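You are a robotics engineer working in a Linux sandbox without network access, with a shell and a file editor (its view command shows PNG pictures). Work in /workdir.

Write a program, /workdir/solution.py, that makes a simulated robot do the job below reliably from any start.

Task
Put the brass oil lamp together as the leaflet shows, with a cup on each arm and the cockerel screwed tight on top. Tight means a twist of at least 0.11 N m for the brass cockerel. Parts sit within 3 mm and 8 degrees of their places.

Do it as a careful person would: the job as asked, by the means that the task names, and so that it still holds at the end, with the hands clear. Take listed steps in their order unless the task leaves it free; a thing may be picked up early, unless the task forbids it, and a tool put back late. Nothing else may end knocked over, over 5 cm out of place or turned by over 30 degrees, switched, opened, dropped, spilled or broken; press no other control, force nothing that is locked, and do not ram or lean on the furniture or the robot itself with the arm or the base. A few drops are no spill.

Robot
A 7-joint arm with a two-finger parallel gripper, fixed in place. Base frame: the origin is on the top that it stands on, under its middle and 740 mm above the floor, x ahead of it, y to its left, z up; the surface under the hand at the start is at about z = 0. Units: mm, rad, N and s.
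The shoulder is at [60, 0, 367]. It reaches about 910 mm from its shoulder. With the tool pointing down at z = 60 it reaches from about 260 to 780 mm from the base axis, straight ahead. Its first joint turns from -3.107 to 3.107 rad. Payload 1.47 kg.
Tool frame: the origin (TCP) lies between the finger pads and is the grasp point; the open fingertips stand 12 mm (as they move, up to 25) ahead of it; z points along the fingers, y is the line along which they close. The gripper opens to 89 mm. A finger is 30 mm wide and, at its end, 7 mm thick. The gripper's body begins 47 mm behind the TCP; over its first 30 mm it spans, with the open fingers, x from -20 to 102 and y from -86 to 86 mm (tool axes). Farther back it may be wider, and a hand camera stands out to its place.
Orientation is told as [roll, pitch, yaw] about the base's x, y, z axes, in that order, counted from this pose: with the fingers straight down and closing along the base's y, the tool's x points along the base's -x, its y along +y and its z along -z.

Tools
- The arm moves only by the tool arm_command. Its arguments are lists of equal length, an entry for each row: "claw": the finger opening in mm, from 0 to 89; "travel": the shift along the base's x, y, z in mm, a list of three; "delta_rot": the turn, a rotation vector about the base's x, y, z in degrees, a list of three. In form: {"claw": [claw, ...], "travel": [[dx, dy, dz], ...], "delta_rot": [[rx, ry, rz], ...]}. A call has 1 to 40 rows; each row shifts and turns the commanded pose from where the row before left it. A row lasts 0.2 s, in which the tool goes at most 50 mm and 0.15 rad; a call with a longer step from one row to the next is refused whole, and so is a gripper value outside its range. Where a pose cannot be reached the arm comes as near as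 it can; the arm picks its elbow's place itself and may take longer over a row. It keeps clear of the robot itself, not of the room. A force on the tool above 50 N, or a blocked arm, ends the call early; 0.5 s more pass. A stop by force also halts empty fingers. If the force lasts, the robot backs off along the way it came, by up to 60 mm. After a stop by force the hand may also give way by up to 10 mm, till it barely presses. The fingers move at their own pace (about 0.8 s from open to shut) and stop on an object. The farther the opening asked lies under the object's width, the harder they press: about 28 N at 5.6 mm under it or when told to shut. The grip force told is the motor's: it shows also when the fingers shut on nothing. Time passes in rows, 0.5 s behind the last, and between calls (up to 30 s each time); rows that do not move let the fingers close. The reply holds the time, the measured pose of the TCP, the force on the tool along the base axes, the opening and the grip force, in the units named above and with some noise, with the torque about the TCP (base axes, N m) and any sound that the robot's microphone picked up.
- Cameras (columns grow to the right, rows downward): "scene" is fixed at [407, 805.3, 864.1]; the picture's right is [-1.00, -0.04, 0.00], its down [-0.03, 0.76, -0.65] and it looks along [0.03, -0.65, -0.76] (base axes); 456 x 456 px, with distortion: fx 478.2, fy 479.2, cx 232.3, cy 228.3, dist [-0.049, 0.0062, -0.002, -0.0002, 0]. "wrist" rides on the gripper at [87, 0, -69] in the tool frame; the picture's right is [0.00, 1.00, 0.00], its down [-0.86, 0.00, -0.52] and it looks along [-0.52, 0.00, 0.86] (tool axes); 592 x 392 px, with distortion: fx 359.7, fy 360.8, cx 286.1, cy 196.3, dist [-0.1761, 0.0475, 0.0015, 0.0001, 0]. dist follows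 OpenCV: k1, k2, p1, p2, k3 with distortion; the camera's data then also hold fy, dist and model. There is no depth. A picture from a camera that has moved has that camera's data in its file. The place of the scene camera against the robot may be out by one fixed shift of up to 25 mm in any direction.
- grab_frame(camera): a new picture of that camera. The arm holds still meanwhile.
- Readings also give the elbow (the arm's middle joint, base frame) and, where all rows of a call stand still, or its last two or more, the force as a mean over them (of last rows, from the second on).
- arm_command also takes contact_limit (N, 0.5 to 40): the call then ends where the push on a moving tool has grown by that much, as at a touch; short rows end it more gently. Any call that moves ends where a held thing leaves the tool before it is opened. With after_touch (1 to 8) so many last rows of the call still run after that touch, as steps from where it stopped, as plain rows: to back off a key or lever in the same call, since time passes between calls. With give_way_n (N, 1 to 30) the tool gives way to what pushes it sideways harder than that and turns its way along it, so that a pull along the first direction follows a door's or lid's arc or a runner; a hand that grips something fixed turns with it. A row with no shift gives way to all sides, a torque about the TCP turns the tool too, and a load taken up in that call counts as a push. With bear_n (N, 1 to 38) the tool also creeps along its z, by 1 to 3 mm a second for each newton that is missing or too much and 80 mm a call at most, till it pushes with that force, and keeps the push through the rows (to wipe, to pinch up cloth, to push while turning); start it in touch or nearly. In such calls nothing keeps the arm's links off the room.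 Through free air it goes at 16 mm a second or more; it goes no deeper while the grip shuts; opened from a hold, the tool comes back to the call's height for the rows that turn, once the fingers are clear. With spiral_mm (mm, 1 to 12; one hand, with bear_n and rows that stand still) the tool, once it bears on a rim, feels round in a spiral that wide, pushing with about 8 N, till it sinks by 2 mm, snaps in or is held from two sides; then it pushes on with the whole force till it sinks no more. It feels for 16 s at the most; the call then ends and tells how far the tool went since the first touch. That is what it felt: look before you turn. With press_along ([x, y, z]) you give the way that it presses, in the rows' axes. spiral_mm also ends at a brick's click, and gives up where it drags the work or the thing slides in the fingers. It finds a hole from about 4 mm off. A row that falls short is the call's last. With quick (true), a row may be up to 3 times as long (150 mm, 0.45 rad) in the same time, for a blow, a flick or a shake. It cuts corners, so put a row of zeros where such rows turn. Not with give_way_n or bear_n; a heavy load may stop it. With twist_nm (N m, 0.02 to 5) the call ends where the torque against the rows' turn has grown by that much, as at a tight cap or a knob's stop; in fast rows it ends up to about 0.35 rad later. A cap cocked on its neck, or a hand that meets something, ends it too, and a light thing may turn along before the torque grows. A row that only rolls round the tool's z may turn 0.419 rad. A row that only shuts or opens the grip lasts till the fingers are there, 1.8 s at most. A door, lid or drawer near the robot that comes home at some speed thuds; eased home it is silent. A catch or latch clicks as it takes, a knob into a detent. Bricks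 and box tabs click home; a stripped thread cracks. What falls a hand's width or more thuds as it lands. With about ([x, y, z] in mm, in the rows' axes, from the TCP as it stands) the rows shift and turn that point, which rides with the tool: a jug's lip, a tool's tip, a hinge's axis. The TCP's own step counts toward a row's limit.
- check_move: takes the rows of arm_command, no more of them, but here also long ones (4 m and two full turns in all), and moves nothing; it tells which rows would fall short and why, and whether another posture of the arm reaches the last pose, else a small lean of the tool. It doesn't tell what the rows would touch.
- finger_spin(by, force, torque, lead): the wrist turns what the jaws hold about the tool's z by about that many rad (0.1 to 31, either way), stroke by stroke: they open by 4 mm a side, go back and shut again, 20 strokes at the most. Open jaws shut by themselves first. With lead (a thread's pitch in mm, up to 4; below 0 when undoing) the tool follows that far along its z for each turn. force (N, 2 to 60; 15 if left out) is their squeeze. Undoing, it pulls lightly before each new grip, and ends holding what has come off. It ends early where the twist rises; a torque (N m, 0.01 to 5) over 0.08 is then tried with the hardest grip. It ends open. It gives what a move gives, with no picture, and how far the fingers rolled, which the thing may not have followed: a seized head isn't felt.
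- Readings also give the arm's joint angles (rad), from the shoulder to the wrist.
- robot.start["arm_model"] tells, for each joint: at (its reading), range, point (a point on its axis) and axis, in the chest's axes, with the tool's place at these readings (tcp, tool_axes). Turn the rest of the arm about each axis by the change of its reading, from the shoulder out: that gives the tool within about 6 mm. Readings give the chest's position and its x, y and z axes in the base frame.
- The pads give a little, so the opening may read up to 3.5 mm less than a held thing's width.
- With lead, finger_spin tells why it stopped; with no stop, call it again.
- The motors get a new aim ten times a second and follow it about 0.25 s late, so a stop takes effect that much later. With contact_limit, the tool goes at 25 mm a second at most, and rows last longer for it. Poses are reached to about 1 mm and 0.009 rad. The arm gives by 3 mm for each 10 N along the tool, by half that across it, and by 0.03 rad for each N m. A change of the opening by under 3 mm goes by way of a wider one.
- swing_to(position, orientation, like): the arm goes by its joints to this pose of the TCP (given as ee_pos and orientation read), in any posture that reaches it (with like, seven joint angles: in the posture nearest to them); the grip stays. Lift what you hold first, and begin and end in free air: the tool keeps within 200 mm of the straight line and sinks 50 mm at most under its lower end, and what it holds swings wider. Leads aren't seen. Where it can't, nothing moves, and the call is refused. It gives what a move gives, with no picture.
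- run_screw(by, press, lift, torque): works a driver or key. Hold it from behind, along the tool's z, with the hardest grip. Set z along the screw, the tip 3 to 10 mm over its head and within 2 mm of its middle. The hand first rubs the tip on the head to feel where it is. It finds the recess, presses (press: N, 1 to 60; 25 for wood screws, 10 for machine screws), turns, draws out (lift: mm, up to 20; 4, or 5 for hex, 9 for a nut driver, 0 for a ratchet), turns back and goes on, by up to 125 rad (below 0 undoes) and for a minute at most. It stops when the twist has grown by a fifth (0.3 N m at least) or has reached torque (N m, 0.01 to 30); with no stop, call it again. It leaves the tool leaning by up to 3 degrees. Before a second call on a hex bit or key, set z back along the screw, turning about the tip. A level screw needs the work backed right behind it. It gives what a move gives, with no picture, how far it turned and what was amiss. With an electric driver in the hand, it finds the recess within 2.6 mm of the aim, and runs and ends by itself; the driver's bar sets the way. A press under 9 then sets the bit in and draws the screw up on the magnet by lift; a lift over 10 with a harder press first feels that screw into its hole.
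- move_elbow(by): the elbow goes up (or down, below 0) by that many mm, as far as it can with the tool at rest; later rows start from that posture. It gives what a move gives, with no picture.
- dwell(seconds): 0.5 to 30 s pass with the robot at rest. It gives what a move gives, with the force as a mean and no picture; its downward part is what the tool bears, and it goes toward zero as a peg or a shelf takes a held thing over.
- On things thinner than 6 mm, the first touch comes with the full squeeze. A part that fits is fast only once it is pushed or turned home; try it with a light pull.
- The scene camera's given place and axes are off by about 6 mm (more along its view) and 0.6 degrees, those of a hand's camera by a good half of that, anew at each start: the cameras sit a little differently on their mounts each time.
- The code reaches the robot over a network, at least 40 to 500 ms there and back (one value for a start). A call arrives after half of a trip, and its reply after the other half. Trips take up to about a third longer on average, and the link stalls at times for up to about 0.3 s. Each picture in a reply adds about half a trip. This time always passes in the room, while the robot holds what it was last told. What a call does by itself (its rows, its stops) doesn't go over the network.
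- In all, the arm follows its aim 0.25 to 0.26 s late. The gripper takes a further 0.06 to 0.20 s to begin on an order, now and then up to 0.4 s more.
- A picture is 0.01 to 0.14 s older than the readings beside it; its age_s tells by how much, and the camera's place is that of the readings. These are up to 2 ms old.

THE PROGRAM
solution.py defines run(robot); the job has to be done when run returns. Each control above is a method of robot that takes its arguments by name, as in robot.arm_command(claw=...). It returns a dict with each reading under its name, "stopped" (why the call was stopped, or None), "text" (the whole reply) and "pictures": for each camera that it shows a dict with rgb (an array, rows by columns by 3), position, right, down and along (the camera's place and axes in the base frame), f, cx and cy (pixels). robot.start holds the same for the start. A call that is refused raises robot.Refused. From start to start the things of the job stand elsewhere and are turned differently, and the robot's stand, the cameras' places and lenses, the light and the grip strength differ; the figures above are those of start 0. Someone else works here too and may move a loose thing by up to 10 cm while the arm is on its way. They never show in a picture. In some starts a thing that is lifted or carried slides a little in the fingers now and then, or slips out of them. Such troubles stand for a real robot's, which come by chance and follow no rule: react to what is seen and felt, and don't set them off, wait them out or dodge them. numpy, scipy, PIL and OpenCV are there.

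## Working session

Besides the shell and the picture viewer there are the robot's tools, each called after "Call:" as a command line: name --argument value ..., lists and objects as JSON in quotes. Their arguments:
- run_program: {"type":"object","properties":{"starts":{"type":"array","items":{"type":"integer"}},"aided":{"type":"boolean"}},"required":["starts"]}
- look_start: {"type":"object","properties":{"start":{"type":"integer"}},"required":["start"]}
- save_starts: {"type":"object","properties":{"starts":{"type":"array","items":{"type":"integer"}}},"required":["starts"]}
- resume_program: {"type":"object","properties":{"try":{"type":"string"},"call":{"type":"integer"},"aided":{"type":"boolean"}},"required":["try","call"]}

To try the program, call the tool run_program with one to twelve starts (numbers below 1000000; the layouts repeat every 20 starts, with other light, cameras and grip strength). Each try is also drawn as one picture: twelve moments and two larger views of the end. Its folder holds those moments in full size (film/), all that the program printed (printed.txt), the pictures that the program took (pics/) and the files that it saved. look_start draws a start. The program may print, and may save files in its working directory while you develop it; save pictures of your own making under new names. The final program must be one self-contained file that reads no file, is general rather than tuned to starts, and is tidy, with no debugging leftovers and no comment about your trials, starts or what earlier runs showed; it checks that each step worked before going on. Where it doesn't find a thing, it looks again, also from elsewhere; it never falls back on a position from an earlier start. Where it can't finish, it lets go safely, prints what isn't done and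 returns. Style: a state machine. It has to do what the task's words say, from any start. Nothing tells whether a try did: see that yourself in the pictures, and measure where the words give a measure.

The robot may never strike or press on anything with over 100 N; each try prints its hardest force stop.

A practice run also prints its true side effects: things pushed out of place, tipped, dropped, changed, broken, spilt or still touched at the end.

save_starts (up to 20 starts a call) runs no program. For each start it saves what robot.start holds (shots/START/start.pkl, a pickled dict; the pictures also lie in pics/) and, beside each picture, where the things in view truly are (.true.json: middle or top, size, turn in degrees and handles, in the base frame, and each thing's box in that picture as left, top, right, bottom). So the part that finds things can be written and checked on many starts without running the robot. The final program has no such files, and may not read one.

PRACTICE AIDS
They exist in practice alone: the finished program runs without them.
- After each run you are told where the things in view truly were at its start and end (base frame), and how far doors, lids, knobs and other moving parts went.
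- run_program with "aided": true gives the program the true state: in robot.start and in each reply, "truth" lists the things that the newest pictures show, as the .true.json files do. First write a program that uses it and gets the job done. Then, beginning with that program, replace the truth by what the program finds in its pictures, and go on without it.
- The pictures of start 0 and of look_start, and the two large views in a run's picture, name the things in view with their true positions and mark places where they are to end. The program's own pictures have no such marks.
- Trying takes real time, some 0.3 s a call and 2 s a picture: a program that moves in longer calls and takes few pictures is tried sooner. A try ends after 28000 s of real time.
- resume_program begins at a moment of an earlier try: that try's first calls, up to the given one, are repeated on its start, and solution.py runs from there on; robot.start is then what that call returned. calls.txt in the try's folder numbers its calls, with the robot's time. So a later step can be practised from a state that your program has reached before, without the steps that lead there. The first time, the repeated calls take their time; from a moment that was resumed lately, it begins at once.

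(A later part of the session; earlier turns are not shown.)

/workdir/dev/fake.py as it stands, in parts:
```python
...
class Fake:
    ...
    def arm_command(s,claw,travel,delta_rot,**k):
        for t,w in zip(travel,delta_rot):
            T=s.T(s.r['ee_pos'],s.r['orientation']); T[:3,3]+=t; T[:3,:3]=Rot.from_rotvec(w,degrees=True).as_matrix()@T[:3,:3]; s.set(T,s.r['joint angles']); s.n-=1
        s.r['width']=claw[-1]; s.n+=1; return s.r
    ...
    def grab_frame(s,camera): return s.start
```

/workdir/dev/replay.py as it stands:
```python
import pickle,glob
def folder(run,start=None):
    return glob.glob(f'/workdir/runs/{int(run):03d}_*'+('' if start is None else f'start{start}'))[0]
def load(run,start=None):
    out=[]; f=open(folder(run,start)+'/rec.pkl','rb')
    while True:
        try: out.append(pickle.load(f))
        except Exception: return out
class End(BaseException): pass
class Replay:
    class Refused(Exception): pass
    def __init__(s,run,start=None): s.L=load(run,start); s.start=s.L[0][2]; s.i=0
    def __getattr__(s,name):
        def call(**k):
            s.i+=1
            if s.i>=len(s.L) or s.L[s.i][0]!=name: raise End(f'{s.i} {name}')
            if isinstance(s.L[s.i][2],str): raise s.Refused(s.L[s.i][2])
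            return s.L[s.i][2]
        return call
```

Call:
run_program --starts '[60,61,64,65,66,68,71,72,73,74,75,76]'

```text
start 60: the program ran to its end; ended at 753 s after 348 calls; force stops 0; side effects: none; picture: runs/021_start60/film.png
truly, at the start (base frame, mm): lamp foot middle [400.0, 88.0, 102.0], turned 104.0 degrees; drip pan middle [523.0, 231.0, 11.0], turned 47.0 degrees; tall column middle [601.0, 126.0, 33.0], turned 163.0 degrees; three-armed branch middle [251.0, -61.0, 13.0], turned -41.0 degrees; oil cup middle [697.0, 349.0, 17.0], turned 46.0 degrees; oil cup middle [527.0, 13.0, 17.0], turned -149.0 degrees; oil cup middle [353.0, 331.0, 17.0], turned 155.0 degrees; brass cockerel middle [282.0, 173.0, 34.0], turned 57.0 degrees
truly, at the end (base frame, mm): lamp foot middle [400.0, 89.0, 102.0], turned 104.0 degrees; drip pan middle [399.0, 89.0, 51.0], turned 7.0 degrees; tall column middle [401.0, 89.0, 95.0], turned 118.0 degrees; three-armed branch middle [416.0, 93.0, 141.0], turned -76.0 degrees; oil cup middle [463.0, 105.0, 155.0], turned 135.0 degrees; oil cup middle [382.0, 28.0, 155.0], turned -118.0 degrees; oil cup middle [356.0, 136.0, 155.0], turned 147.0 degrees; round bead middle [400.0, 89.0, 172.0], turned -111.0 degrees; brass cockerel middle [401.0, 89.0, 224.0], turned 180.0 degrees
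The cockerel slipped from the fingers.
Looking for the cockerel.
The lamp is assembled.

start 61: the program ran to its end; ended at 839 s after 366 calls; force stops 0; side effects: none; picture: runs/021_start61/film.png
truly, at the start (base frame, mm): lamp foot middle [324.0, 154.0, 102.0], turned 163.0 degrees; drip pan middle [605.0, 116.0, 11.0], turned -129.0 degrees; tall column middle [523.0, 24.0, 33.0], turned -79.0 degrees; three-armed branch middle [273.0, -241.0, 13.0], turned -28.0 degrees; oil cup middle [434.0, 41.0, 17.0], turned 147.0 degrees; oil cup middle [666.0, 300.0, 17.0], turned -69.0 degrees; oil cup middle [475.0, 211.0, 17.0], turned 100.0 degrees; round bead middle [378.0, -143.0, 18.0], turned -27.0 degrees; brass cockerel middle [418.0, -36.0, 34.0], turned -36.0 degrees; leaflet middle [664.0, -101.0, 133.0], turned -133.0 degrees
truly, at the end (base frame, mm): lamp foot middle [360.0, 247.0, 102.0], turned 163.0 degrees; drip pan middle [360.0, 247.0, 51.0], turned -146.0 degrees; tall column middle [360.0, 247.0, 95.0], turned -59.0 degrees; three-armed branch middle [369.0, 261.0, 141.0], turned -31.0 degrees; oil cup middle [394.0, 302.0, 155.0], turned -105.0 degrees; oil cup middle [390.0, 191.0, 155.0], turned 6.0 degrees; oil cup middle [296.0, 248.0, 155.0], turned -132.0 degrees; round bead middle [360.0, 247.0, 172.0], turned 6.0 degrees; brass cockerel middle [358.0, 247.0, 224.0], turned -2.0 degrees
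Looking for the foot.
The lamp is assembled.

start 64: the program ran to its end; ended at 744 s after 337 calls; force stops 0; side effects: none; picture: runs/021_start64/film.png
truly, at the start (base frame, mm): lamp foot middle [445.0, 104.0, 102.0], turned 32.0 degrees; drip pan middle [649.0, 230.0, 11.0], turned 24.0 degrees; tall column middle [322.0, 56.0, 33.0], turned -121.0 degrees; three-armed branch middle [378.0, -91.0, 13.0], turned -168.0 degrees; oil cup middle [430.0, 317.0, 17.0], turned 15.0 degrees; oil cup middle [559.0, 437.0, 17.0], turned 156.0 degrees; oil cup middle [735.0, 375.0, 17.0], turned 6.0 degrees; round bead middle [514.0, -36.0, 18.0], turned 110.0 degrees; brass cockerel middle [222.0, 18.0, 34.0], turned -152.0 degrees
truly, at the end (base frame, mm): lamp foot middle [445.0, 104.0, 102.0], turned 32.0 degrees; drip pan middle [446.0, 104.0, 51.0], turned -34.0 degrees; tall column middle [445.0, 105.0, 95.0], turned -96.0 degrees; three-armed branch middle [445.0, 89.0, 141.0], turned -180.0 degrees; oil cup middle [389.0, 137.0, 155.0], turned 15.0 degrees; oil cup middle [445.0, 41.0, 155.0], turned 125.0 degrees; oil cup middle [500.0, 137.0, 155.0], turned 155.0 degrees; round bead middle [446.0, 105.0, 172.0], turned 127.0 degrees; brass cockerel middle [445.0, 106.0, 224.0], turned -77.0 degrees; leaflet middle [721.0, -37.0, 133.0], turned -136.0 degrees
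Looking for the branch.
The lamp is assembled.

start 65: the program ran to its end; ended at 664 s after 319 calls; force stops 0; side effects: none; picture: runs/021_start65/film.png
truly, at the start (base frame, mm): lamp foot middle [390.0, 198.0, 102.0], turned 65.0 degrees; drip pan middle [587.0, 111.0, 11.0], turned -44.0 degrees; tall column middle [455.0, 311.0, 33.0], turned -57.0 degrees; three-armed branch middle [242.0, -170.0, 13.0], turned 117.0 degrees; oil cup middle [502.0, -11.0, 17.0], turned -37.0 degrees; oil cup middle [675.0, 280.0, 17.0], turned 48.0 degrees; oil cup middle [752.0, 355.0, 17.0], turned 125.0 degrees; round bead middle [339.0, 52.0, 18.0], turned -150.0 degrees; brass cockerel middle [367.0, -25.0, 34.0], turned 74.0 degrees
truly, at the end (base frame, mm): lamp foot middle [390.0, 197.0, 102.0], turned 65.0 degrees; drip pan middle [390.0, 197.0, 51.0], turned -74.0 degrees; tall column middle [390.0, 198.0, 95.0], turned -73.0 degrees; three-armed branch middle [398.0, 184.0, 141.0], turned -150.0 degrees; oil cup middle [326.0, 198.0, 155.0], turned -165.0 degrees; oil cup middle [422.0, 143.0, 155.0], turned 110.0 degrees; oil cup middle [422.0, 253.0, 155.0], turned -90.0 degrees; round bead middle [390.0, 198.0, 172.0], turned -179.0 degrees; brass cockerel middle [390.0, 196.0, 224.0], turned 103.0 degrees
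The lamp is assembled.

start 66: the program ran to its end; ended at 672 s after 326 calls; force stops 0; side effects: none; picture: runs/021_start66/film.png
truly, at the start (base frame, mm): lamp foot middle [444.0, 51.0, 102.0], turned -122.0 degrees; drip pan middle [747.0, 166.0, 11.0], turned -16.0 degrees; tall column middle [536.0, 159.0, 33.0], turned -123.0 degrees; three-armed branch middle [257.0, -98.0, 13.0], turned 113.0 degrees; oil cup middle [776.0, 394.0, 17.0], turned 119.0 degrees; oil cup middle [491.0, 241.0, 17.0], turned -28.0 degrees; oil cup middle [678.0, 374.0, 17.0], turned 52.0 degrees; round bead middle [360.0, 133.0, 18.0], turned -143.0 degrees
truly, at the end (base frame, mm): lamp foot middle [444.0, 51.0, 102.0], turned -122.0 degrees; drip pan middle [445.0, 51.0, 51.0], turned -113.0 degrees; tall column middle [444.0, 51.0, 95.0], turned -139.0 degrees; three-armed branch middle [445.0, 34.0, 141.0], turned -180.0 degrees; oil cup middle [501.0, 82.0, 155.0], turned -93.0 degrees; oil cup middle [389.0, 82.0, 155.0], turned 136.0 degrees; oil cup middle [445.0, -13.0, 155.0], turned 80.0 degrees; round bead middle [445.0, 50.0, 172.0], turned -139.0 degrees; brass cockerel middle [444.0, 52.0, 224.0], turned -62.0 degrees
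The lamp is assembled.

start 68: the program ran to its end; ended at 793 s after 376 calls; force stops 0; side effects: none; picture: runs/021_start68/film.png
truly, at the start (base frame, mm): lamp foot middle [356.0, 201.0, 102.0], turned -121.0 degrees; drip pan middle [596.0, 211.0, 11.0], turned 39.0 degrees; tall column middle [365.0, -94.0, 33.0], turned -87.0 degrees; three-armed branch middle [483.0, 52.0, 13.0], turned 41.0 degrees; oil cup middle [452.0, 383.0, 17.0], turned 111.0 degrees; oil cup middle [743.0, 444.0, 17.0], turned 119.0 degrees; oil cup middle [783.0, 348.0, 17.0], turned 97.0 degrees; round bead middle [320.0, 26.0, 18.0], turned -115.0 degrees; brass cockerel middle [216.0, -212.0, 34.0], turned -114.0 degrees; leaflet middle [692.0, -87.0, 133.0], turned -134.0 degrees
truly, at the end (base frame, mm): lamp foot middle [356.0, 202.0, 102.0], turned -121.0 degrees; drip pan middle [356.0, 202.0, 51.0], turned -5.0 degrees; tall column middle [356.0, 202.0, 95.0], turned -25.0 degrees; three-armed branch middle [342.0, 211.0, 141.0], turned 60.0 degrees; oil cup middle [355.0, 139.0, 155.0], turned -67.0 degrees; oil cup middle [300.0, 235.0, 155.0], turned 44.0 degrees; oil cup middle [412.0, 235.0, 155.0], turned -30.0 degrees; round bead middle [356.0, 203.0, 172.0], turned -54.0 degrees; brass cockerel middle [356.0, 203.0, 224.0], turned -84.0 degrees
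The cup slipped from the fingers.
Looking for the cup.
The lamp is assembled.

start 71: the program ran to its end; ended at 629 s after 334 calls; force stops 0; side effects: none; picture: runs/021_start71/film.png
truly, at the start (base frame, mm): lamp foot middle [311.0, 190.0, 102.0], turned 157.0 degrees; drip pan middle [634.0, 208.0, 11.0], turned -132.0 degrees; tall column middle [457.0, -66.0, 33.0], turned 140.0 degrees; three-armed branch middle [476.0, 87.0, 13.0], turned 104.0 degrees; oil cup middle [440.0, 270.0, 17.0], turned -105.0 degrees; oil cup middle [803.0, 291.0, 17.0], turned 17.0 degrees; oil cup middle [620.0, 408.0, 17.0], turned -37.0 degrees; round bead middle [440.0, -206.0, 18.0], turned -32.0 degrees; brass cockerel middle [264.0, -111.0, 34.0], turned -166.0 degrees; leaflet middle [737.0, -2.0, 133.0], turned -138.0 degrees
truly, at the end (base frame, mm): lamp foot middle [311.0, 191.0, 102.0], turned 157.0 degrees; drip pan middle [310.0, 190.0, 51.0], turned -172.0 degrees; tall column middle [311.0, 190.0, 95.0], turned 139.0 degrees; three-armed branch middle [297.0, 199.0, 141.0], turned 60.0 degrees; oil cup middle [311.0, 128.0, 155.0], turned 105.0 degrees; oil cup middle [367.0, 223.0, 155.0], turned -98.0 degrees; oil cup middle [256.0, 224.0, 155.0], turned -97.0 degrees; round bead middle [311.0, 191.0, 172.0], turned 1.0 degrees; brass cockerel middle [312.0, 190.0, 224.0], turned 163.0 degrees
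Looking for the cup.
The lamp is assembled.

start 72: the program ran to its end; ended at 780 s after 359 calls; force stops 0; side effects: none; picture: runs/021_start72/film.png
truly, at the start (base frame, mm): lamp foot middle [509.0, 80.0, 102.0], turned 125.0 degrees; drip pan middle [504.0, 462.0, 11.0], turned 147.0 degrees; tall column middle [376.0, -108.0, 33.0], turned 53.0 degrees; three-armed branch middle [269.0, 102.0, 13.0], turned 87.0 degrees; oil cup middle [448.0, 236.0, 17.0], turned -62.0 degrees; oil cup middle [543.0, 297.0, 17.0], turned 74.0 degrees; oil cup middle [591.0, 192.0, 17.0], turned 26.0 degrees; round bead middle [320.0, -61.0, 18.0], turned -168.0 degrees; brass cockerel middle [229.0, -147.0, 34.0], turned 71.0 degrees
truly, at the end (base frame, mm): lamp foot middle [510.0, 80.0, 102.0], turned 125.0 degrees; drip pan middle [511.0, 80.0, 51.0], turned -178.0 degrees; tall column middle [510.0, 80.0, 95.0], turned 55.0 degrees; three-armed branch middle [511.0, 96.0, 141.0], turned 0.0 degrees; oil cup middle [456.0, 48.0, 155.0], turned 59.0 degrees; oil cup middle [511.0, 144.0, 155.0], turned 39.0 degrees; oil cup middle [567.0, 48.0, 155.0], turned 33.0 degrees; round bead middle [510.0, 80.0, 172.0], turned -76.0 degrees; brass cockerel middle [509.0, 79.0, 224.0], turned 58.0 degrees; leaflet middle [524.0, -205.0, 133.0], turned -129.0 degrees
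Looking for the pan.
The lamp is assembled.

start 73: the program ran to its end; ended at 674 s after 336 calls; force stops 0; side effects: none; picture: runs/021_start73/film.png
truly, at the start (base frame, mm): lamp foot middle [515.0, 59.0, 102.0], turned 117.0 degrees; drip pan middle [685.0, 273.0, 11.0], turned -89.0 degrees; tall column middle [303.0, 144.0, 33.0], turned -67.0 degrees; three-armed branch middle [285.0, -31.0, 13.0], turned -136.0 degrees; oil cup middle [507.0, 386.0, 17.0], turned 78.0 degrees; oil cup middle [444.0, 189.0, 17.0], turned 128.0 degrees; oil cup middle [735.0, 438.0, 17.0], turned -140.0 degrees; round bead middle [361.0, 105.0, 18.0], turned -38.0 degrees; brass cockerel middle [420.0, -112.0, 34.0], turned 39.0 degrees
truly, at the end (base frame, mm): lamp foot middle [516.0, 59.0, 102.0], turned 117.0 degrees; drip pan middle [516.0, 58.0, 51.0], turned -54.0 degrees; tall column middle [516.0, 59.0, 95.0], turned -59.0 degrees; three-armed branch middle [523.0, 73.0, 141.0], turned -29.0 degrees; oil cup middle [546.0, 115.0, 155.0], turned 18.0 degrees; oil cup middle [452.0, 58.0, 155.0], turned -175.0 degrees; oil cup middle [549.0, 5.0, 155.0], turned -82.0 degrees; round bead middle [515.0, 59.0, 172.0], turned -111.0 degrees; brass cockerel middle [514.0, 58.0, 224.0], turned 40.0 degrees; leaflet middle [676.0, -100.0, 133.0], turned -134.0 degrees
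The lamp is assembled.

start 74: the program ran to its end; ended at 611 s after 321 calls; force stops 0; side effects: none; picture: runs/021_start74/film.png
truly, at the start (base frame, mm): lamp foot middle [318.0, 202.0, 102.0], turned -11.0 degrees; drip pan middle [636.0, 239.0, 11.0], turned -131.0 degrees; tall column middle [488.0, 77.0, 33.0], turned -150.0 degrees; three-armed branch middle [235.0, -33.0, 13.0], turned -129.0 degrees; oil cup middle [514.0, 300.0, 17.0], turned 88.0 degrees; oil cup middle [525.0, 155.0, 17.0], turned 105.0 degrees; oil cup middle [672.0, 443.0, 17.0], turned -65.0 degrees; round bead middle [391.0, 14.0, 18.0], turned 96.0 degrees; brass cockerel middle [339.0, -125.0, 34.0], turned 118.0 degrees
truly, at the end (base frame, mm): lamp foot middle [318.0, 202.0, 102.0], turned -11.0 degrees; drip pan middle [319.0, 202.0, 51.0], turned 177.0 degrees; tall column middle [318.0, 202.0, 95.0], turned -142.0 degrees; three-armed branch middle [323.0, 187.0, 141.0], turned -164.0 degrees; oil cup middle [336.0, 141.0, 155.0], turned -78.0 degrees; oil cup middle [256.0, 218.0, 155.0], turned 144.0 degrees; oil cup middle [363.0, 249.0, 155.0], turned 178.0 degrees; round bead middle [318.0, 202.0, 172.0], turned 127.0 degrees; brass cockerel middle [319.0, 201.0, 224.0], turned 149.0 degrees
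The lamp is assembled.

start 75: the program ran to its end; ended at 648 s after 335 calls; force stops 0; side effects: none; picture: runs/021_start75/film.png
truly, at the start (base frame, mm): lamp foot middle [521.0, 31.0, 102.0], turned -56.0 degrees; drip pan middle [608.0, 163.0, 11.0], turned -135.0 degrees; tall column middle [344.0, 96.0, 33.0], turned -154.0 degrees; three-armed branch middle [327.0, -136.0, 13.0], turned 1.0 degrees; oil cup middle [842.0, 213.0, 17.0], turned 71.0 degrees; oil cup middle [425.0, 111.0, 17.0], turned -145.0 degrees; oil cup middle [661.0, 292.0, 17.0], turned 14.0 degrees; round bead middle [429.0, -58.0, 18.0], turned -138.0 degrees; brass cockerel middle [249.0, -2.0, 34.0], turned 134.0 degrees; leaflet middle [662.0, -120.0, 133.0], turned -135.0 degrees
truly, at the end (base frame, mm): lamp foot middle [521.0, 31.0, 102.0], turned -56.0 degrees; drip pan middle [521.0, 31.0, 51.0], turned -165.0 degrees; tall column middle [521.0, 32.0, 95.0], turned -155.0 degrees; three-armed branch middle [520.0, 48.0, 141.0], turned 0.0 degrees; oil cup middle [576.0, -1.0, 155.0], turned 171.0 degrees; oil cup middle [464.0, -1.0, 155.0], turned -13.0 degrees; oil cup middle [520.0, 95.0, 155.0], turned 132.0 degrees; round bead middle [521.0, 32.0, 172.0], turned -152.0 degrees; brass cockerel middle [520.0, 30.0, 224.0], turned 58.0 degrees; leaflet middle [662.0, -120.0, 133.0], turned -135.0 degrees
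The lamp is assembled.

start 76: the program ran to its end; ended at 676 s after 316 calls; force stops 0; side effects: none; picture: runs/021_start76/film.png
truly, at the start (base frame, mm): lamp foot middle [247.0, -331.0, 102.0], turned 149.0 degrees; drip pan middle [230.0, -133.0, 11.0], turned 6.0 degrees; tall column middle [51.0, -361.0, 33.0], turned 41.0 degrees; three-armed branch middle [300.0, -589.0, 13.0], turned 3.0 degrees; oil cup middle [367.0, -48.0, 17.0], turned -166.0 degrees; oil cup middle [-15.0, -164.0, 17.0], turned -22.0 degrees; oil cup middle [308.0, 132.0, 17.0], turned -141.0 degrees; round bead middle [123.0, -285.0, 18.0], turned 89.0 degrees; brass cockerel middle [165.0, -480.0, 34.0], turned 1.0 degrees; leaflet middle [495.0, -333.0, 133.0], turned -90.0 degrees
truly, at the end (base frame, mm): lamp foot middle [247.0, -331.0, 102.0], turned 149.0 degrees; drip pan middle [247.0, -331.0, 51.0], turned 30.0 degrees; tall column middle [247.0, -331.0, 95.0], turned 55.0 degrees; three-armed branch middle [258.0, -320.0, 141.0], turned -47.0 degrees; oil cup middle [260.0, -393.0, 155.0], turned 111.0 degrees; oil cup middle [185.0, -312.0, 155.0], turned -98.0 degrees; oil cup middle [293.0, -287.0, 155.0], turned -90.0 degrees; round bead middle [247.0, -331.0, 172.0], turned 92.0 degrees; brass cockerel middle [245.0, -331.0, 224.0], turned 14.0 degrees; leaflet middle [495.0, -333.0, 133.0], turned -90.0 degrees
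The lamp is assembled.
```

```bash
cd /workdir && grep -B4 -A1 screwed runs/021_start76/log.txt | cut -c1-150; n=$(grep screwed runs/021_start76/log.txt | sed 's/\[\([0-9]*\)\].*/\1/'); sed -n "$((n-2)),$((n+2))p" runs/021_start76/calls.txt | cut -c1-120; cat > solution.py <<'EOF'
def run(robot):
    def turn(d):
        r = robot.arm_command(claw=[0] * 3, travel=[[0, 0, 0]] * 3, delta_rot=[[0, 0, d], [0, 0, 0], [0, 0, 0]])
        return round(r["orientation"][2] * 57.3, 1), r["ft_torque"][2]
    print(robot.start["ee_pos"], robot.start["width"])
    robot.arm_command(claw=[0], travel=[[0, 0, 0]], delta_rot=[[0, 0, 0]])
    print("clockwise", [turn(-0.3) for _ in range(5)])
    print("anticlockwise", [turn(0.5) for _ in range(30)])
EOF
```

```text
[214]   None [ 0.46 -0.1  29.6 ] [0.8, 1.0, 6.5] [0.09, 0.05, -0.01] 1.292
[217] width 28.6 25.7 [2.0, -1.3, 0.1] [-0.08, 0.02, 0.01]
[218]   stopped in row 6: the torque grew by the [ 0.06 -0.1  29.8 ] [0.2, -0.2, 0.2] [0.01, 0.02, -0.11] -1.349
[219]   stopped in row 5: the torque grew by the [ 0.06  0.   29.8 ] [0.6, -0.1, 0.0] [-0.03, -0.11, -0.06] -1.26
[220] screwed True [0. 0. 0.]
[222] VERIFY cockerel 516.8
218 509.3 s arm_command
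219 511.7 s arm_command
220 513.3 s arm_command
221 515.5 s arm_command
222 516.8 s arm_command
```

Call:
resume_program --try "021_start76" --call 220

```text
start 76: the program ran to its end; ended at 560 s after 36 calls; force stops 0; side effects: lamp cockerel is still touched; picture: runs/022_start76/film.png
truly, at the start (base frame, mm): lamp foot middle [247.0, -331.0, 102.0], turned 149.0 degrees; drip pan middle [230.0, -133.0, 11.0], turned 6.0 degrees; tall column middle [51.0, -361.0, 33.0], turned 41.0 degrees; three-armed branch middle [300.0, -589.0, 13.0], turned 3.0 degrees; oil cup middle [367.0, -48.0, 17.0], turned -166.0 degrees; oil cup middle [-15.0, -164.0, 17.0], turned -22.0 degrees; oil cup middle [308.0, 132.0, 17.0], turned -141.0 degrees; round bead middle [123.0, -285.0, 18.0], turned 89.0 degrees; brass cockerel middle [165.0, -480.0, 34.0], turned 1.0 degrees; leaflet middle [495.0, -333.0, 133.0], turned -90.0 degrees
truly, at the end (base frame, mm): lamp foot middle [247.0, -331.0, 102.0], turned 149.0 degrees; drip pan middle [247.0, -331.0, 51.0], turned 30.0 degrees; tall column middle [247.0, -331.0, 95.0], turned 55.0 degrees; three-armed branch middle [258.0, -320.0, 141.0], turned -46.0 degrees; oil cup middle [367.0, -48.0, 17.0], turned -166.0 degrees; oil cup middle [-15.0, -164.0, 17.0], turned -22.0 degrees; oil cup middle [308.0, 132.0, 17.0], turned -141.0 degrees; round bead middle [246.0, -331.0, 172.0], turned 93.0 degrees; brass cockerel middle [246.0, -332.0, 224.0], turned 26.0 degrees; leaflet middle [495.0, -333.0, 133.0], turned -90.0 degrees
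[246.5, -331.3, 219.3] 65.0
clockwise [(-167.7, 0.16), (-168.1, 0.19), (-168.2, 0.12), (-168.5, 0.16), (-168.8, 0.15)]
anticlockwise [(-168.8, 0.08), (-168.5, -0.2), (-167.6, -0.04), (-167.3, -0.01), (-167.0, -0.16), (-166.1, 0.03), (-165.8, -0.13), (-165.4, -0.17), (-164.9, -0.1), (-164.4, 0.0), (-163.9, -0.13), (-163.3, -0.14), (-162.8, -0.18), (-162.4, -0.08), (-161.8, 0.02), (-161.4, -0.04), (-160.7, 0.08), (-160.3, 0.08), (-159.8, -0.1), (-159.2, 0.05), (-158.7, -0.07), (-158.2, -0.03), (-157.7, -0.01), (-157.2, -0.05), (-156.7, 0.0), (-156.2, 0.06), (-155.7, -0.04), (-155.2, -0.05), (-154.7, 0.05), (-154.2, -0.04)]
```

```bash
cd /workdir && python3 - <<'EOF'
import sys; sys.path.insert(0,'dev')
from replay import load
L=load(21,76)
for i in (217,218,219,220):
    n,k,r=L[i]; print(i,{a:(b if not isinstance(b,list) else (len(b),b[0])) for a,b in k.items()},round(r['orientation'][2]*57.3,2),r['ft_torque']); print('   ',[l for l in r['text'].splitlines() if 'stopped' in l])
EOF
cat > solution.py <<'EOF'
import numpy as np
def run(robot):
    def turn(d):
        r = robot.arm_command(claw=[0] * 2, travel=[[0, 0, 0]] * 2, delta_rot=[[0, 0, d], [0, 0, 0]])
        ts = [r["ft_torque"][2]] + [robot.dwell(seconds=0.5)["ft_torque"][2] for _ in range(5)]
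        if "crack" in r["text"]: print("CRACK")
        return round(r["orientation"][2] * 57.3, 1), round(float(np.mean(ts)), 2)
    print(robot.start["orientation"][2] * 57.3, robot.start["width"])
    out = []
    for _ in range(30):
        out.append(turn(-2))
        if out[-1][1] > 0.45: break
    print("clockwise", out)
    print("anticlockwise", [turn(2) for _ in range(14)])
EOF
```

```text
217 {'claw': (1, 0.0), 'travel': (1, [0.0, 0.0, 0.0]), 'delta_rot': (1, [0.0, 0.0, 0.0])} -133.51 [-0.08, 0.02, 0.01]
    []
218 {'claw': (28, 0.0), 'travel': (28, [0.0, 0.0, 0.0]), 'delta_rot': (28, [-0.0, -0.0, -6.65884367779063]), 'bear_n': 5, 'twist_nm': 0.12} -161.13 [0.01, 0.02, -0.11]
    ['stopped in row 6: the torque grew by the amount asked; the commanded pose is now the measured one']
219 {'claw': (15, 0.0), 'travel': (15, [0.0, 0.0, 0.0]), 'delta_rot': (15, [-0.0, -0.0, -1.6370222718023524]), 'bear_n': 5, 'twist_nm': 0.24} -166.34 [-0.03, -0.11, -0.06]
    ['stopped in row 5: the torque grew by the amount asked; the commanded pose is now the measured one']
220 {'claw': (1, 65.6), 'travel': (1, [0.0, 0.0, 0.0]), 'delta_rot': (1, [0.0, 0.0, 0.0])} -166.11 [-0.03, -0.01, -0.01]
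    []
```

Call:
resume_program --try "021_start76" --call 217

```text
start 76: the program ran to its end; ended at 837 s after 264 calls; force stops 0; side effects: lamp cockerel is still touched; picture: runs/023_start76/film.png
truly, at the start (base frame, mm): lamp foot middle [247.0, -331.0, 102.0], turned 149.0 degrees; drip pan middle [230.0, -133.0, 11.0], turned 6.0 degrees; tall column middle [51.0, -361.0, 33.0], turned 41.0 degrees; three-armed branch middle [300.0, -589.0, 13.0], turned 3.0 degrees; oil cup middle [367.0, -48.0, 17.0], turned -166.0 degrees; oil cup middle [-15.0, -164.0, 17.0], turned -22.0 degrees; oil cup middle [308.0, 132.0, 17.0], turned -141.0 degrees; round bead middle [123.0, -285.0, 18.0], turned 89.0 degrees; brass cockerel middle [165.0, -480.0, 34.0], turned 1.0 degrees; leaflet middle [495.0, -333.0, 133.0], turned -90.0 degrees
truly, at the end (base frame, mm): lamp foot middle [247.0, -331.0, 102.0], turned 149.0 degrees; drip pan middle [247.0, -331.0, 51.0], turned 30.0 degrees; tall column middle [247.0, -331.0, 95.0], turned 55.0 degrees; three-armed branch middle [258.0, -320.0, 141.0], turned -47.0 degrees; oil cup middle [367.0, -48.0, 17.0], turned -166.0 degrees; oil cup middle [-15.0, -164.0, 17.0], turned -22.0 degrees; oil cup middle [308.0, 132.0, 17.0], turned -141.0 degrees; round bead middle [246.0, -331.0, 172.0], turned 92.0 degrees; brass cockerel middle [245.0, -331.0, 224.0], turned 12.0 degrees; leaflet middle [495.0, -333.0, 133.0], turned -90.0 degrees
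-133.6809 28.6
clockwise [(-135.3, 0.01), (-137.6, 0.01), (-139.4, 0.0), (-141.3, -0.01), (-143.5, 0.0), (-145.6, 0.0), (-147.6, 0.01), (-149.3, 0.02), (-151.6, 0.01), (-153.3, -0.01), (-155.5, 0.03), (-157.6, 0.03), (-159.3, 0.05), (-161.4, 0.05), (-163.3, 0.06), (-165.3, 0.04), (-167.1, 0.1), (-169.1, 0.08), (-171.0, 0.1), (-172.8, 0.17), (-175.1, 0.14), (-176.9, 0.16), (-178.7, 0.16), (179.3, 0.21), (177.3, 0.26), (175.2, 0.22), (173.1, 0.22), (171.3, 0.16), (169.2, 0.19), (167.1, 0.17)]
anticlockwise [(168.4, 0.02), (170.8, 0.09), (172.6, 0.06), (174.3, -0.09), (175.9, -0.16), (177.8, -0.18), (179.8, -0.16), (-178.2, -0.14), (-176.0, -0.15), (-174.1, -0.13), (-172.1, -0.14), (-170.0, -0.12), (-167.9, -0.09), (-166.0, -0.08)]
```

```bash
cd /workdir && cat > solution.py <<'EOF'
import numpy as np
def run(robot):
    def turn(d):
        r = robot.arm_command(claw=[0] * 3, travel=[[0, 0, 0]] * 3, delta_rot=[[0, 0, d/2], [0, 0, d/2], [0, 0, 0]])
        rs = [r] + [robot.dwell(seconds=0.5) for _ in range(3)]
        if "crack" in r["text"]: print("CRACK")
        t = robot.grab_frame(camera="scene")["truth"]
        y = {x["name"].split()[-1]: x["yaw"] for x in t if x["name"].split()[-1] in ("foot", "cockerel", "branch")}
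        print(round(r["orientation"][2] * 57.3, 1), [x["ft_torque"][2] for x in rs], np.mean([x["ft_force"] for x in rs], 0).round(1), r["width"], y)
        return t
    turn(-16)
    for _ in range(14):
        t = turn(-4)
    print([x for x in t if "cockerel" in x["name"]])
    for _ in range(8):
        turn(4)
EOF
```

```text
(no output)
```

Call:
resume_program --try "021_start76" --call 217 --aided true

```text
start 76: the program ran to its end; ended at 635 s after 115 calls; force stops 0; side effects: lamp cockerel is still touched; picture: runs/024_start76/film.png
truly, at the start (base frame, mm): lamp foot middle [247.0, -331.0, 102.0], turned 149.0 degrees; drip pan middle [230.0, -133.0, 11.0], turned 6.0 degrees; tall column middle [51.0, -361.0, 33.0], turned 41.0 degrees; three-armed branch middle [300.0, -589.0, 13.0], turned 3.0 degrees; oil cup middle [367.0, -48.0, 17.0], turned -166.0 degrees; oil cup middle [-15.0, -164.0, 17.0], turned -22.0 degrees; oil cup middle [308.0, 132.0, 17.0], turned -141.0 degrees; round bead middle [123.0, -285.0, 18.0], turned 89.0 degrees; brass cockerel middle [165.0, -480.0, 34.0], turned 1.0 degrees; leaflet middle [495.0, -333.0, 133.0], turned -90.0 degrees
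truly, at the end (base frame, mm): lamp foot middle [247.0, -331.0, 102.0], turned 149.0 degrees; drip pan middle [247.0, -331.0, 51.0], turned 30.0 degrees; tall column middle [247.0, -331.0, 95.0], turned 55.0 degrees; three-armed branch middle [258.0, -320.0, 141.0], turned -46.0 degrees; oil cup middle [367.0, -48.0, 17.0], turned -166.0 degrees; oil cup middle [-15.0, -164.0, 17.0], turned -22.0 degrees; oil cup middle [308.0, 132.0, 17.0], turned -141.0 degrees; round bead middle [246.0, -331.0, 172.0], turned 92.0 degrees; brass cockerel middle [245.0, -331.0, 224.0], turned 4.0 degrees; leaflet middle [495.0, -333.0, 133.0], turned -90.0 degrees
6 {'foot': 149.0, 'branch': -46.0, 'cockerel': 30.0}
-153.3 [0.02, -0.08, 0.02, -0.02] [-0.2  0.   0.3] 28.6 {'foot': 149.0, 'branch': -46.0, 'cockerel': 27.0}
-157.4 [-0.01, -0.05, 0.0, -0.02] [0.2 0.1 0.2] 28.6 {'foot': 149.0, 'branch': -46.0, 'cockerel': 23.0}
-161.5 [0.16, 0.12, 0.1, 0.11] [0.4 0.2 0. ] 28.6 {'foot': 149.0, 'branch': -46.0, 'cockerel': 18.0}
-165.3 [0.17, 0.07, 0.13, 0.08] [-0.2  0.1  0.4] 28.6 {'foot': 149.0, 'branch': -46.0, 'cockerel': 15.0}
-169.0 [0.09, 0.08, 0.15, 0.08] [-0.3  0.  -0. ] 28.6 {'foot': 149.0, 'branch': -46.0, 'cockerel': 11.0}
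-173.0 [0.22, 0.26, 0.04, 0.14] [ 0.  -0.1  0.2] 28.6 {'foot': 149.0, 'branch': -46.0, 'cockerel': 7.0}
-176.8 [0.32, 0.22, 0.14, 0.12] [ 2.4  2.  -0.3] 28.6 {'foot': 149.0, 'branch': -46.0, 'cockerel': 3.0}
179.2 [0.22, 0.17, 0.11, 0.21] [ 0.1 -0.6 -3.2] 28.6 {'foot': 149.0, 'branch': -46.0, 'cockerel': 0.0}
175.0 [0.35, 0.27, 0.26, 0.17] [ 0.  -0.6 -2.6] 28.6 {'foot': 149.0, 'branch': -46.0, 'cockerel': -3.0}
171.1 [0.3, 0.2, 0.22, 0.26] [ 0.8 -0.6 -2.6] 29.3 {'foot': 149.0, 'branch': -47.0, 'cockerel': -3.0}
167.1 [0.19, 0.16, 0.14, 0.1] [ 0.8 -0.8  0. ] 29.4 {'foot': 149.0, 'branch': -47.0, 'cockerel': -4.0}
163.0 [0.21, 0.2, 0.06, 0.07] [-1.   0.2 -0.2] 29.9 {'foot': 149.0, 'branch': -47.0, 'cockerel': -4.0}
158.8 [0.2, 0.09, 0.15, 0.07] [ 0.5 -0.6  0.4] 29.9 {'foot': 149.0, 'branch': -47.0, 'cockerel': -4.0}
154.7 [0.18, 0.06, 0.08, 0.02] [-0.4  0.1  0.2] 29.9 {'foot': 149.0, 'branch': -47.0, 'cockerel': -4.0}
[{'name': 'brass cockerel', 'centre': [245.0, -331.0, 224.0], 'size': [51.0, 29.0, 68.0], 'yaw': -4.0, 'tilt': 0, 'foot_top_z': [190.0, 258.0]}]
158.2 [-0.14, -0.05, -0.11, -0.04] [ 2.   0.2 -0.1] 29.9 {'foot': 149.0, 'branch': -47.0, 'cockerel': -4.0}
162.2 [-0.14, -0.1, -0.12, -0.07] [-0.   0.9  3. ] 29.9 {'foot': 149.0, 'branch': -47.0, 'cockerel': -4.0}
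166.4 [-0.07, -0.07, 0.01, -0.02] [-0.6  0.4  2.8] 29.8 {'foot': 149.0, 'branch': -47.0, 'cockerel': -4.0}
170.5 [-0.01, 0.06, 0.02, 0.1] [-0.4  0.2  0. ] 29.3 {'foot': 149.0, 'branch': -47.0, 'cockerel': -4.0}
174.6 [0.02, 0.15, 0.02, 0.11] [-0.6  0.1  0.8] 28.7 {'foot': 149.0, 'branch': -47.0, 'cockerel': -4.0}
177.7 [-0.35, -0.19, -0.19, -0.11] [-0.6  0.1  0.2] 28.7 {'foot': 149.0, 'branch': -47.0, 'cockerel': -3.0}
-178.0 [-0.37, -0.15, -0.13, -0.05] [0.4 0.3 0.4] 28.7 {'foot': 149.0, 'branch': -47.0, 'cockerel': 0.0}
-174.0 [-0.3, -0.18, -0.14, -0.05] [ 0.1 -0.2  0.4] 28.7 {'foot': 149.0, 'branch': -46.0, 'cockerel': 4.0}
```

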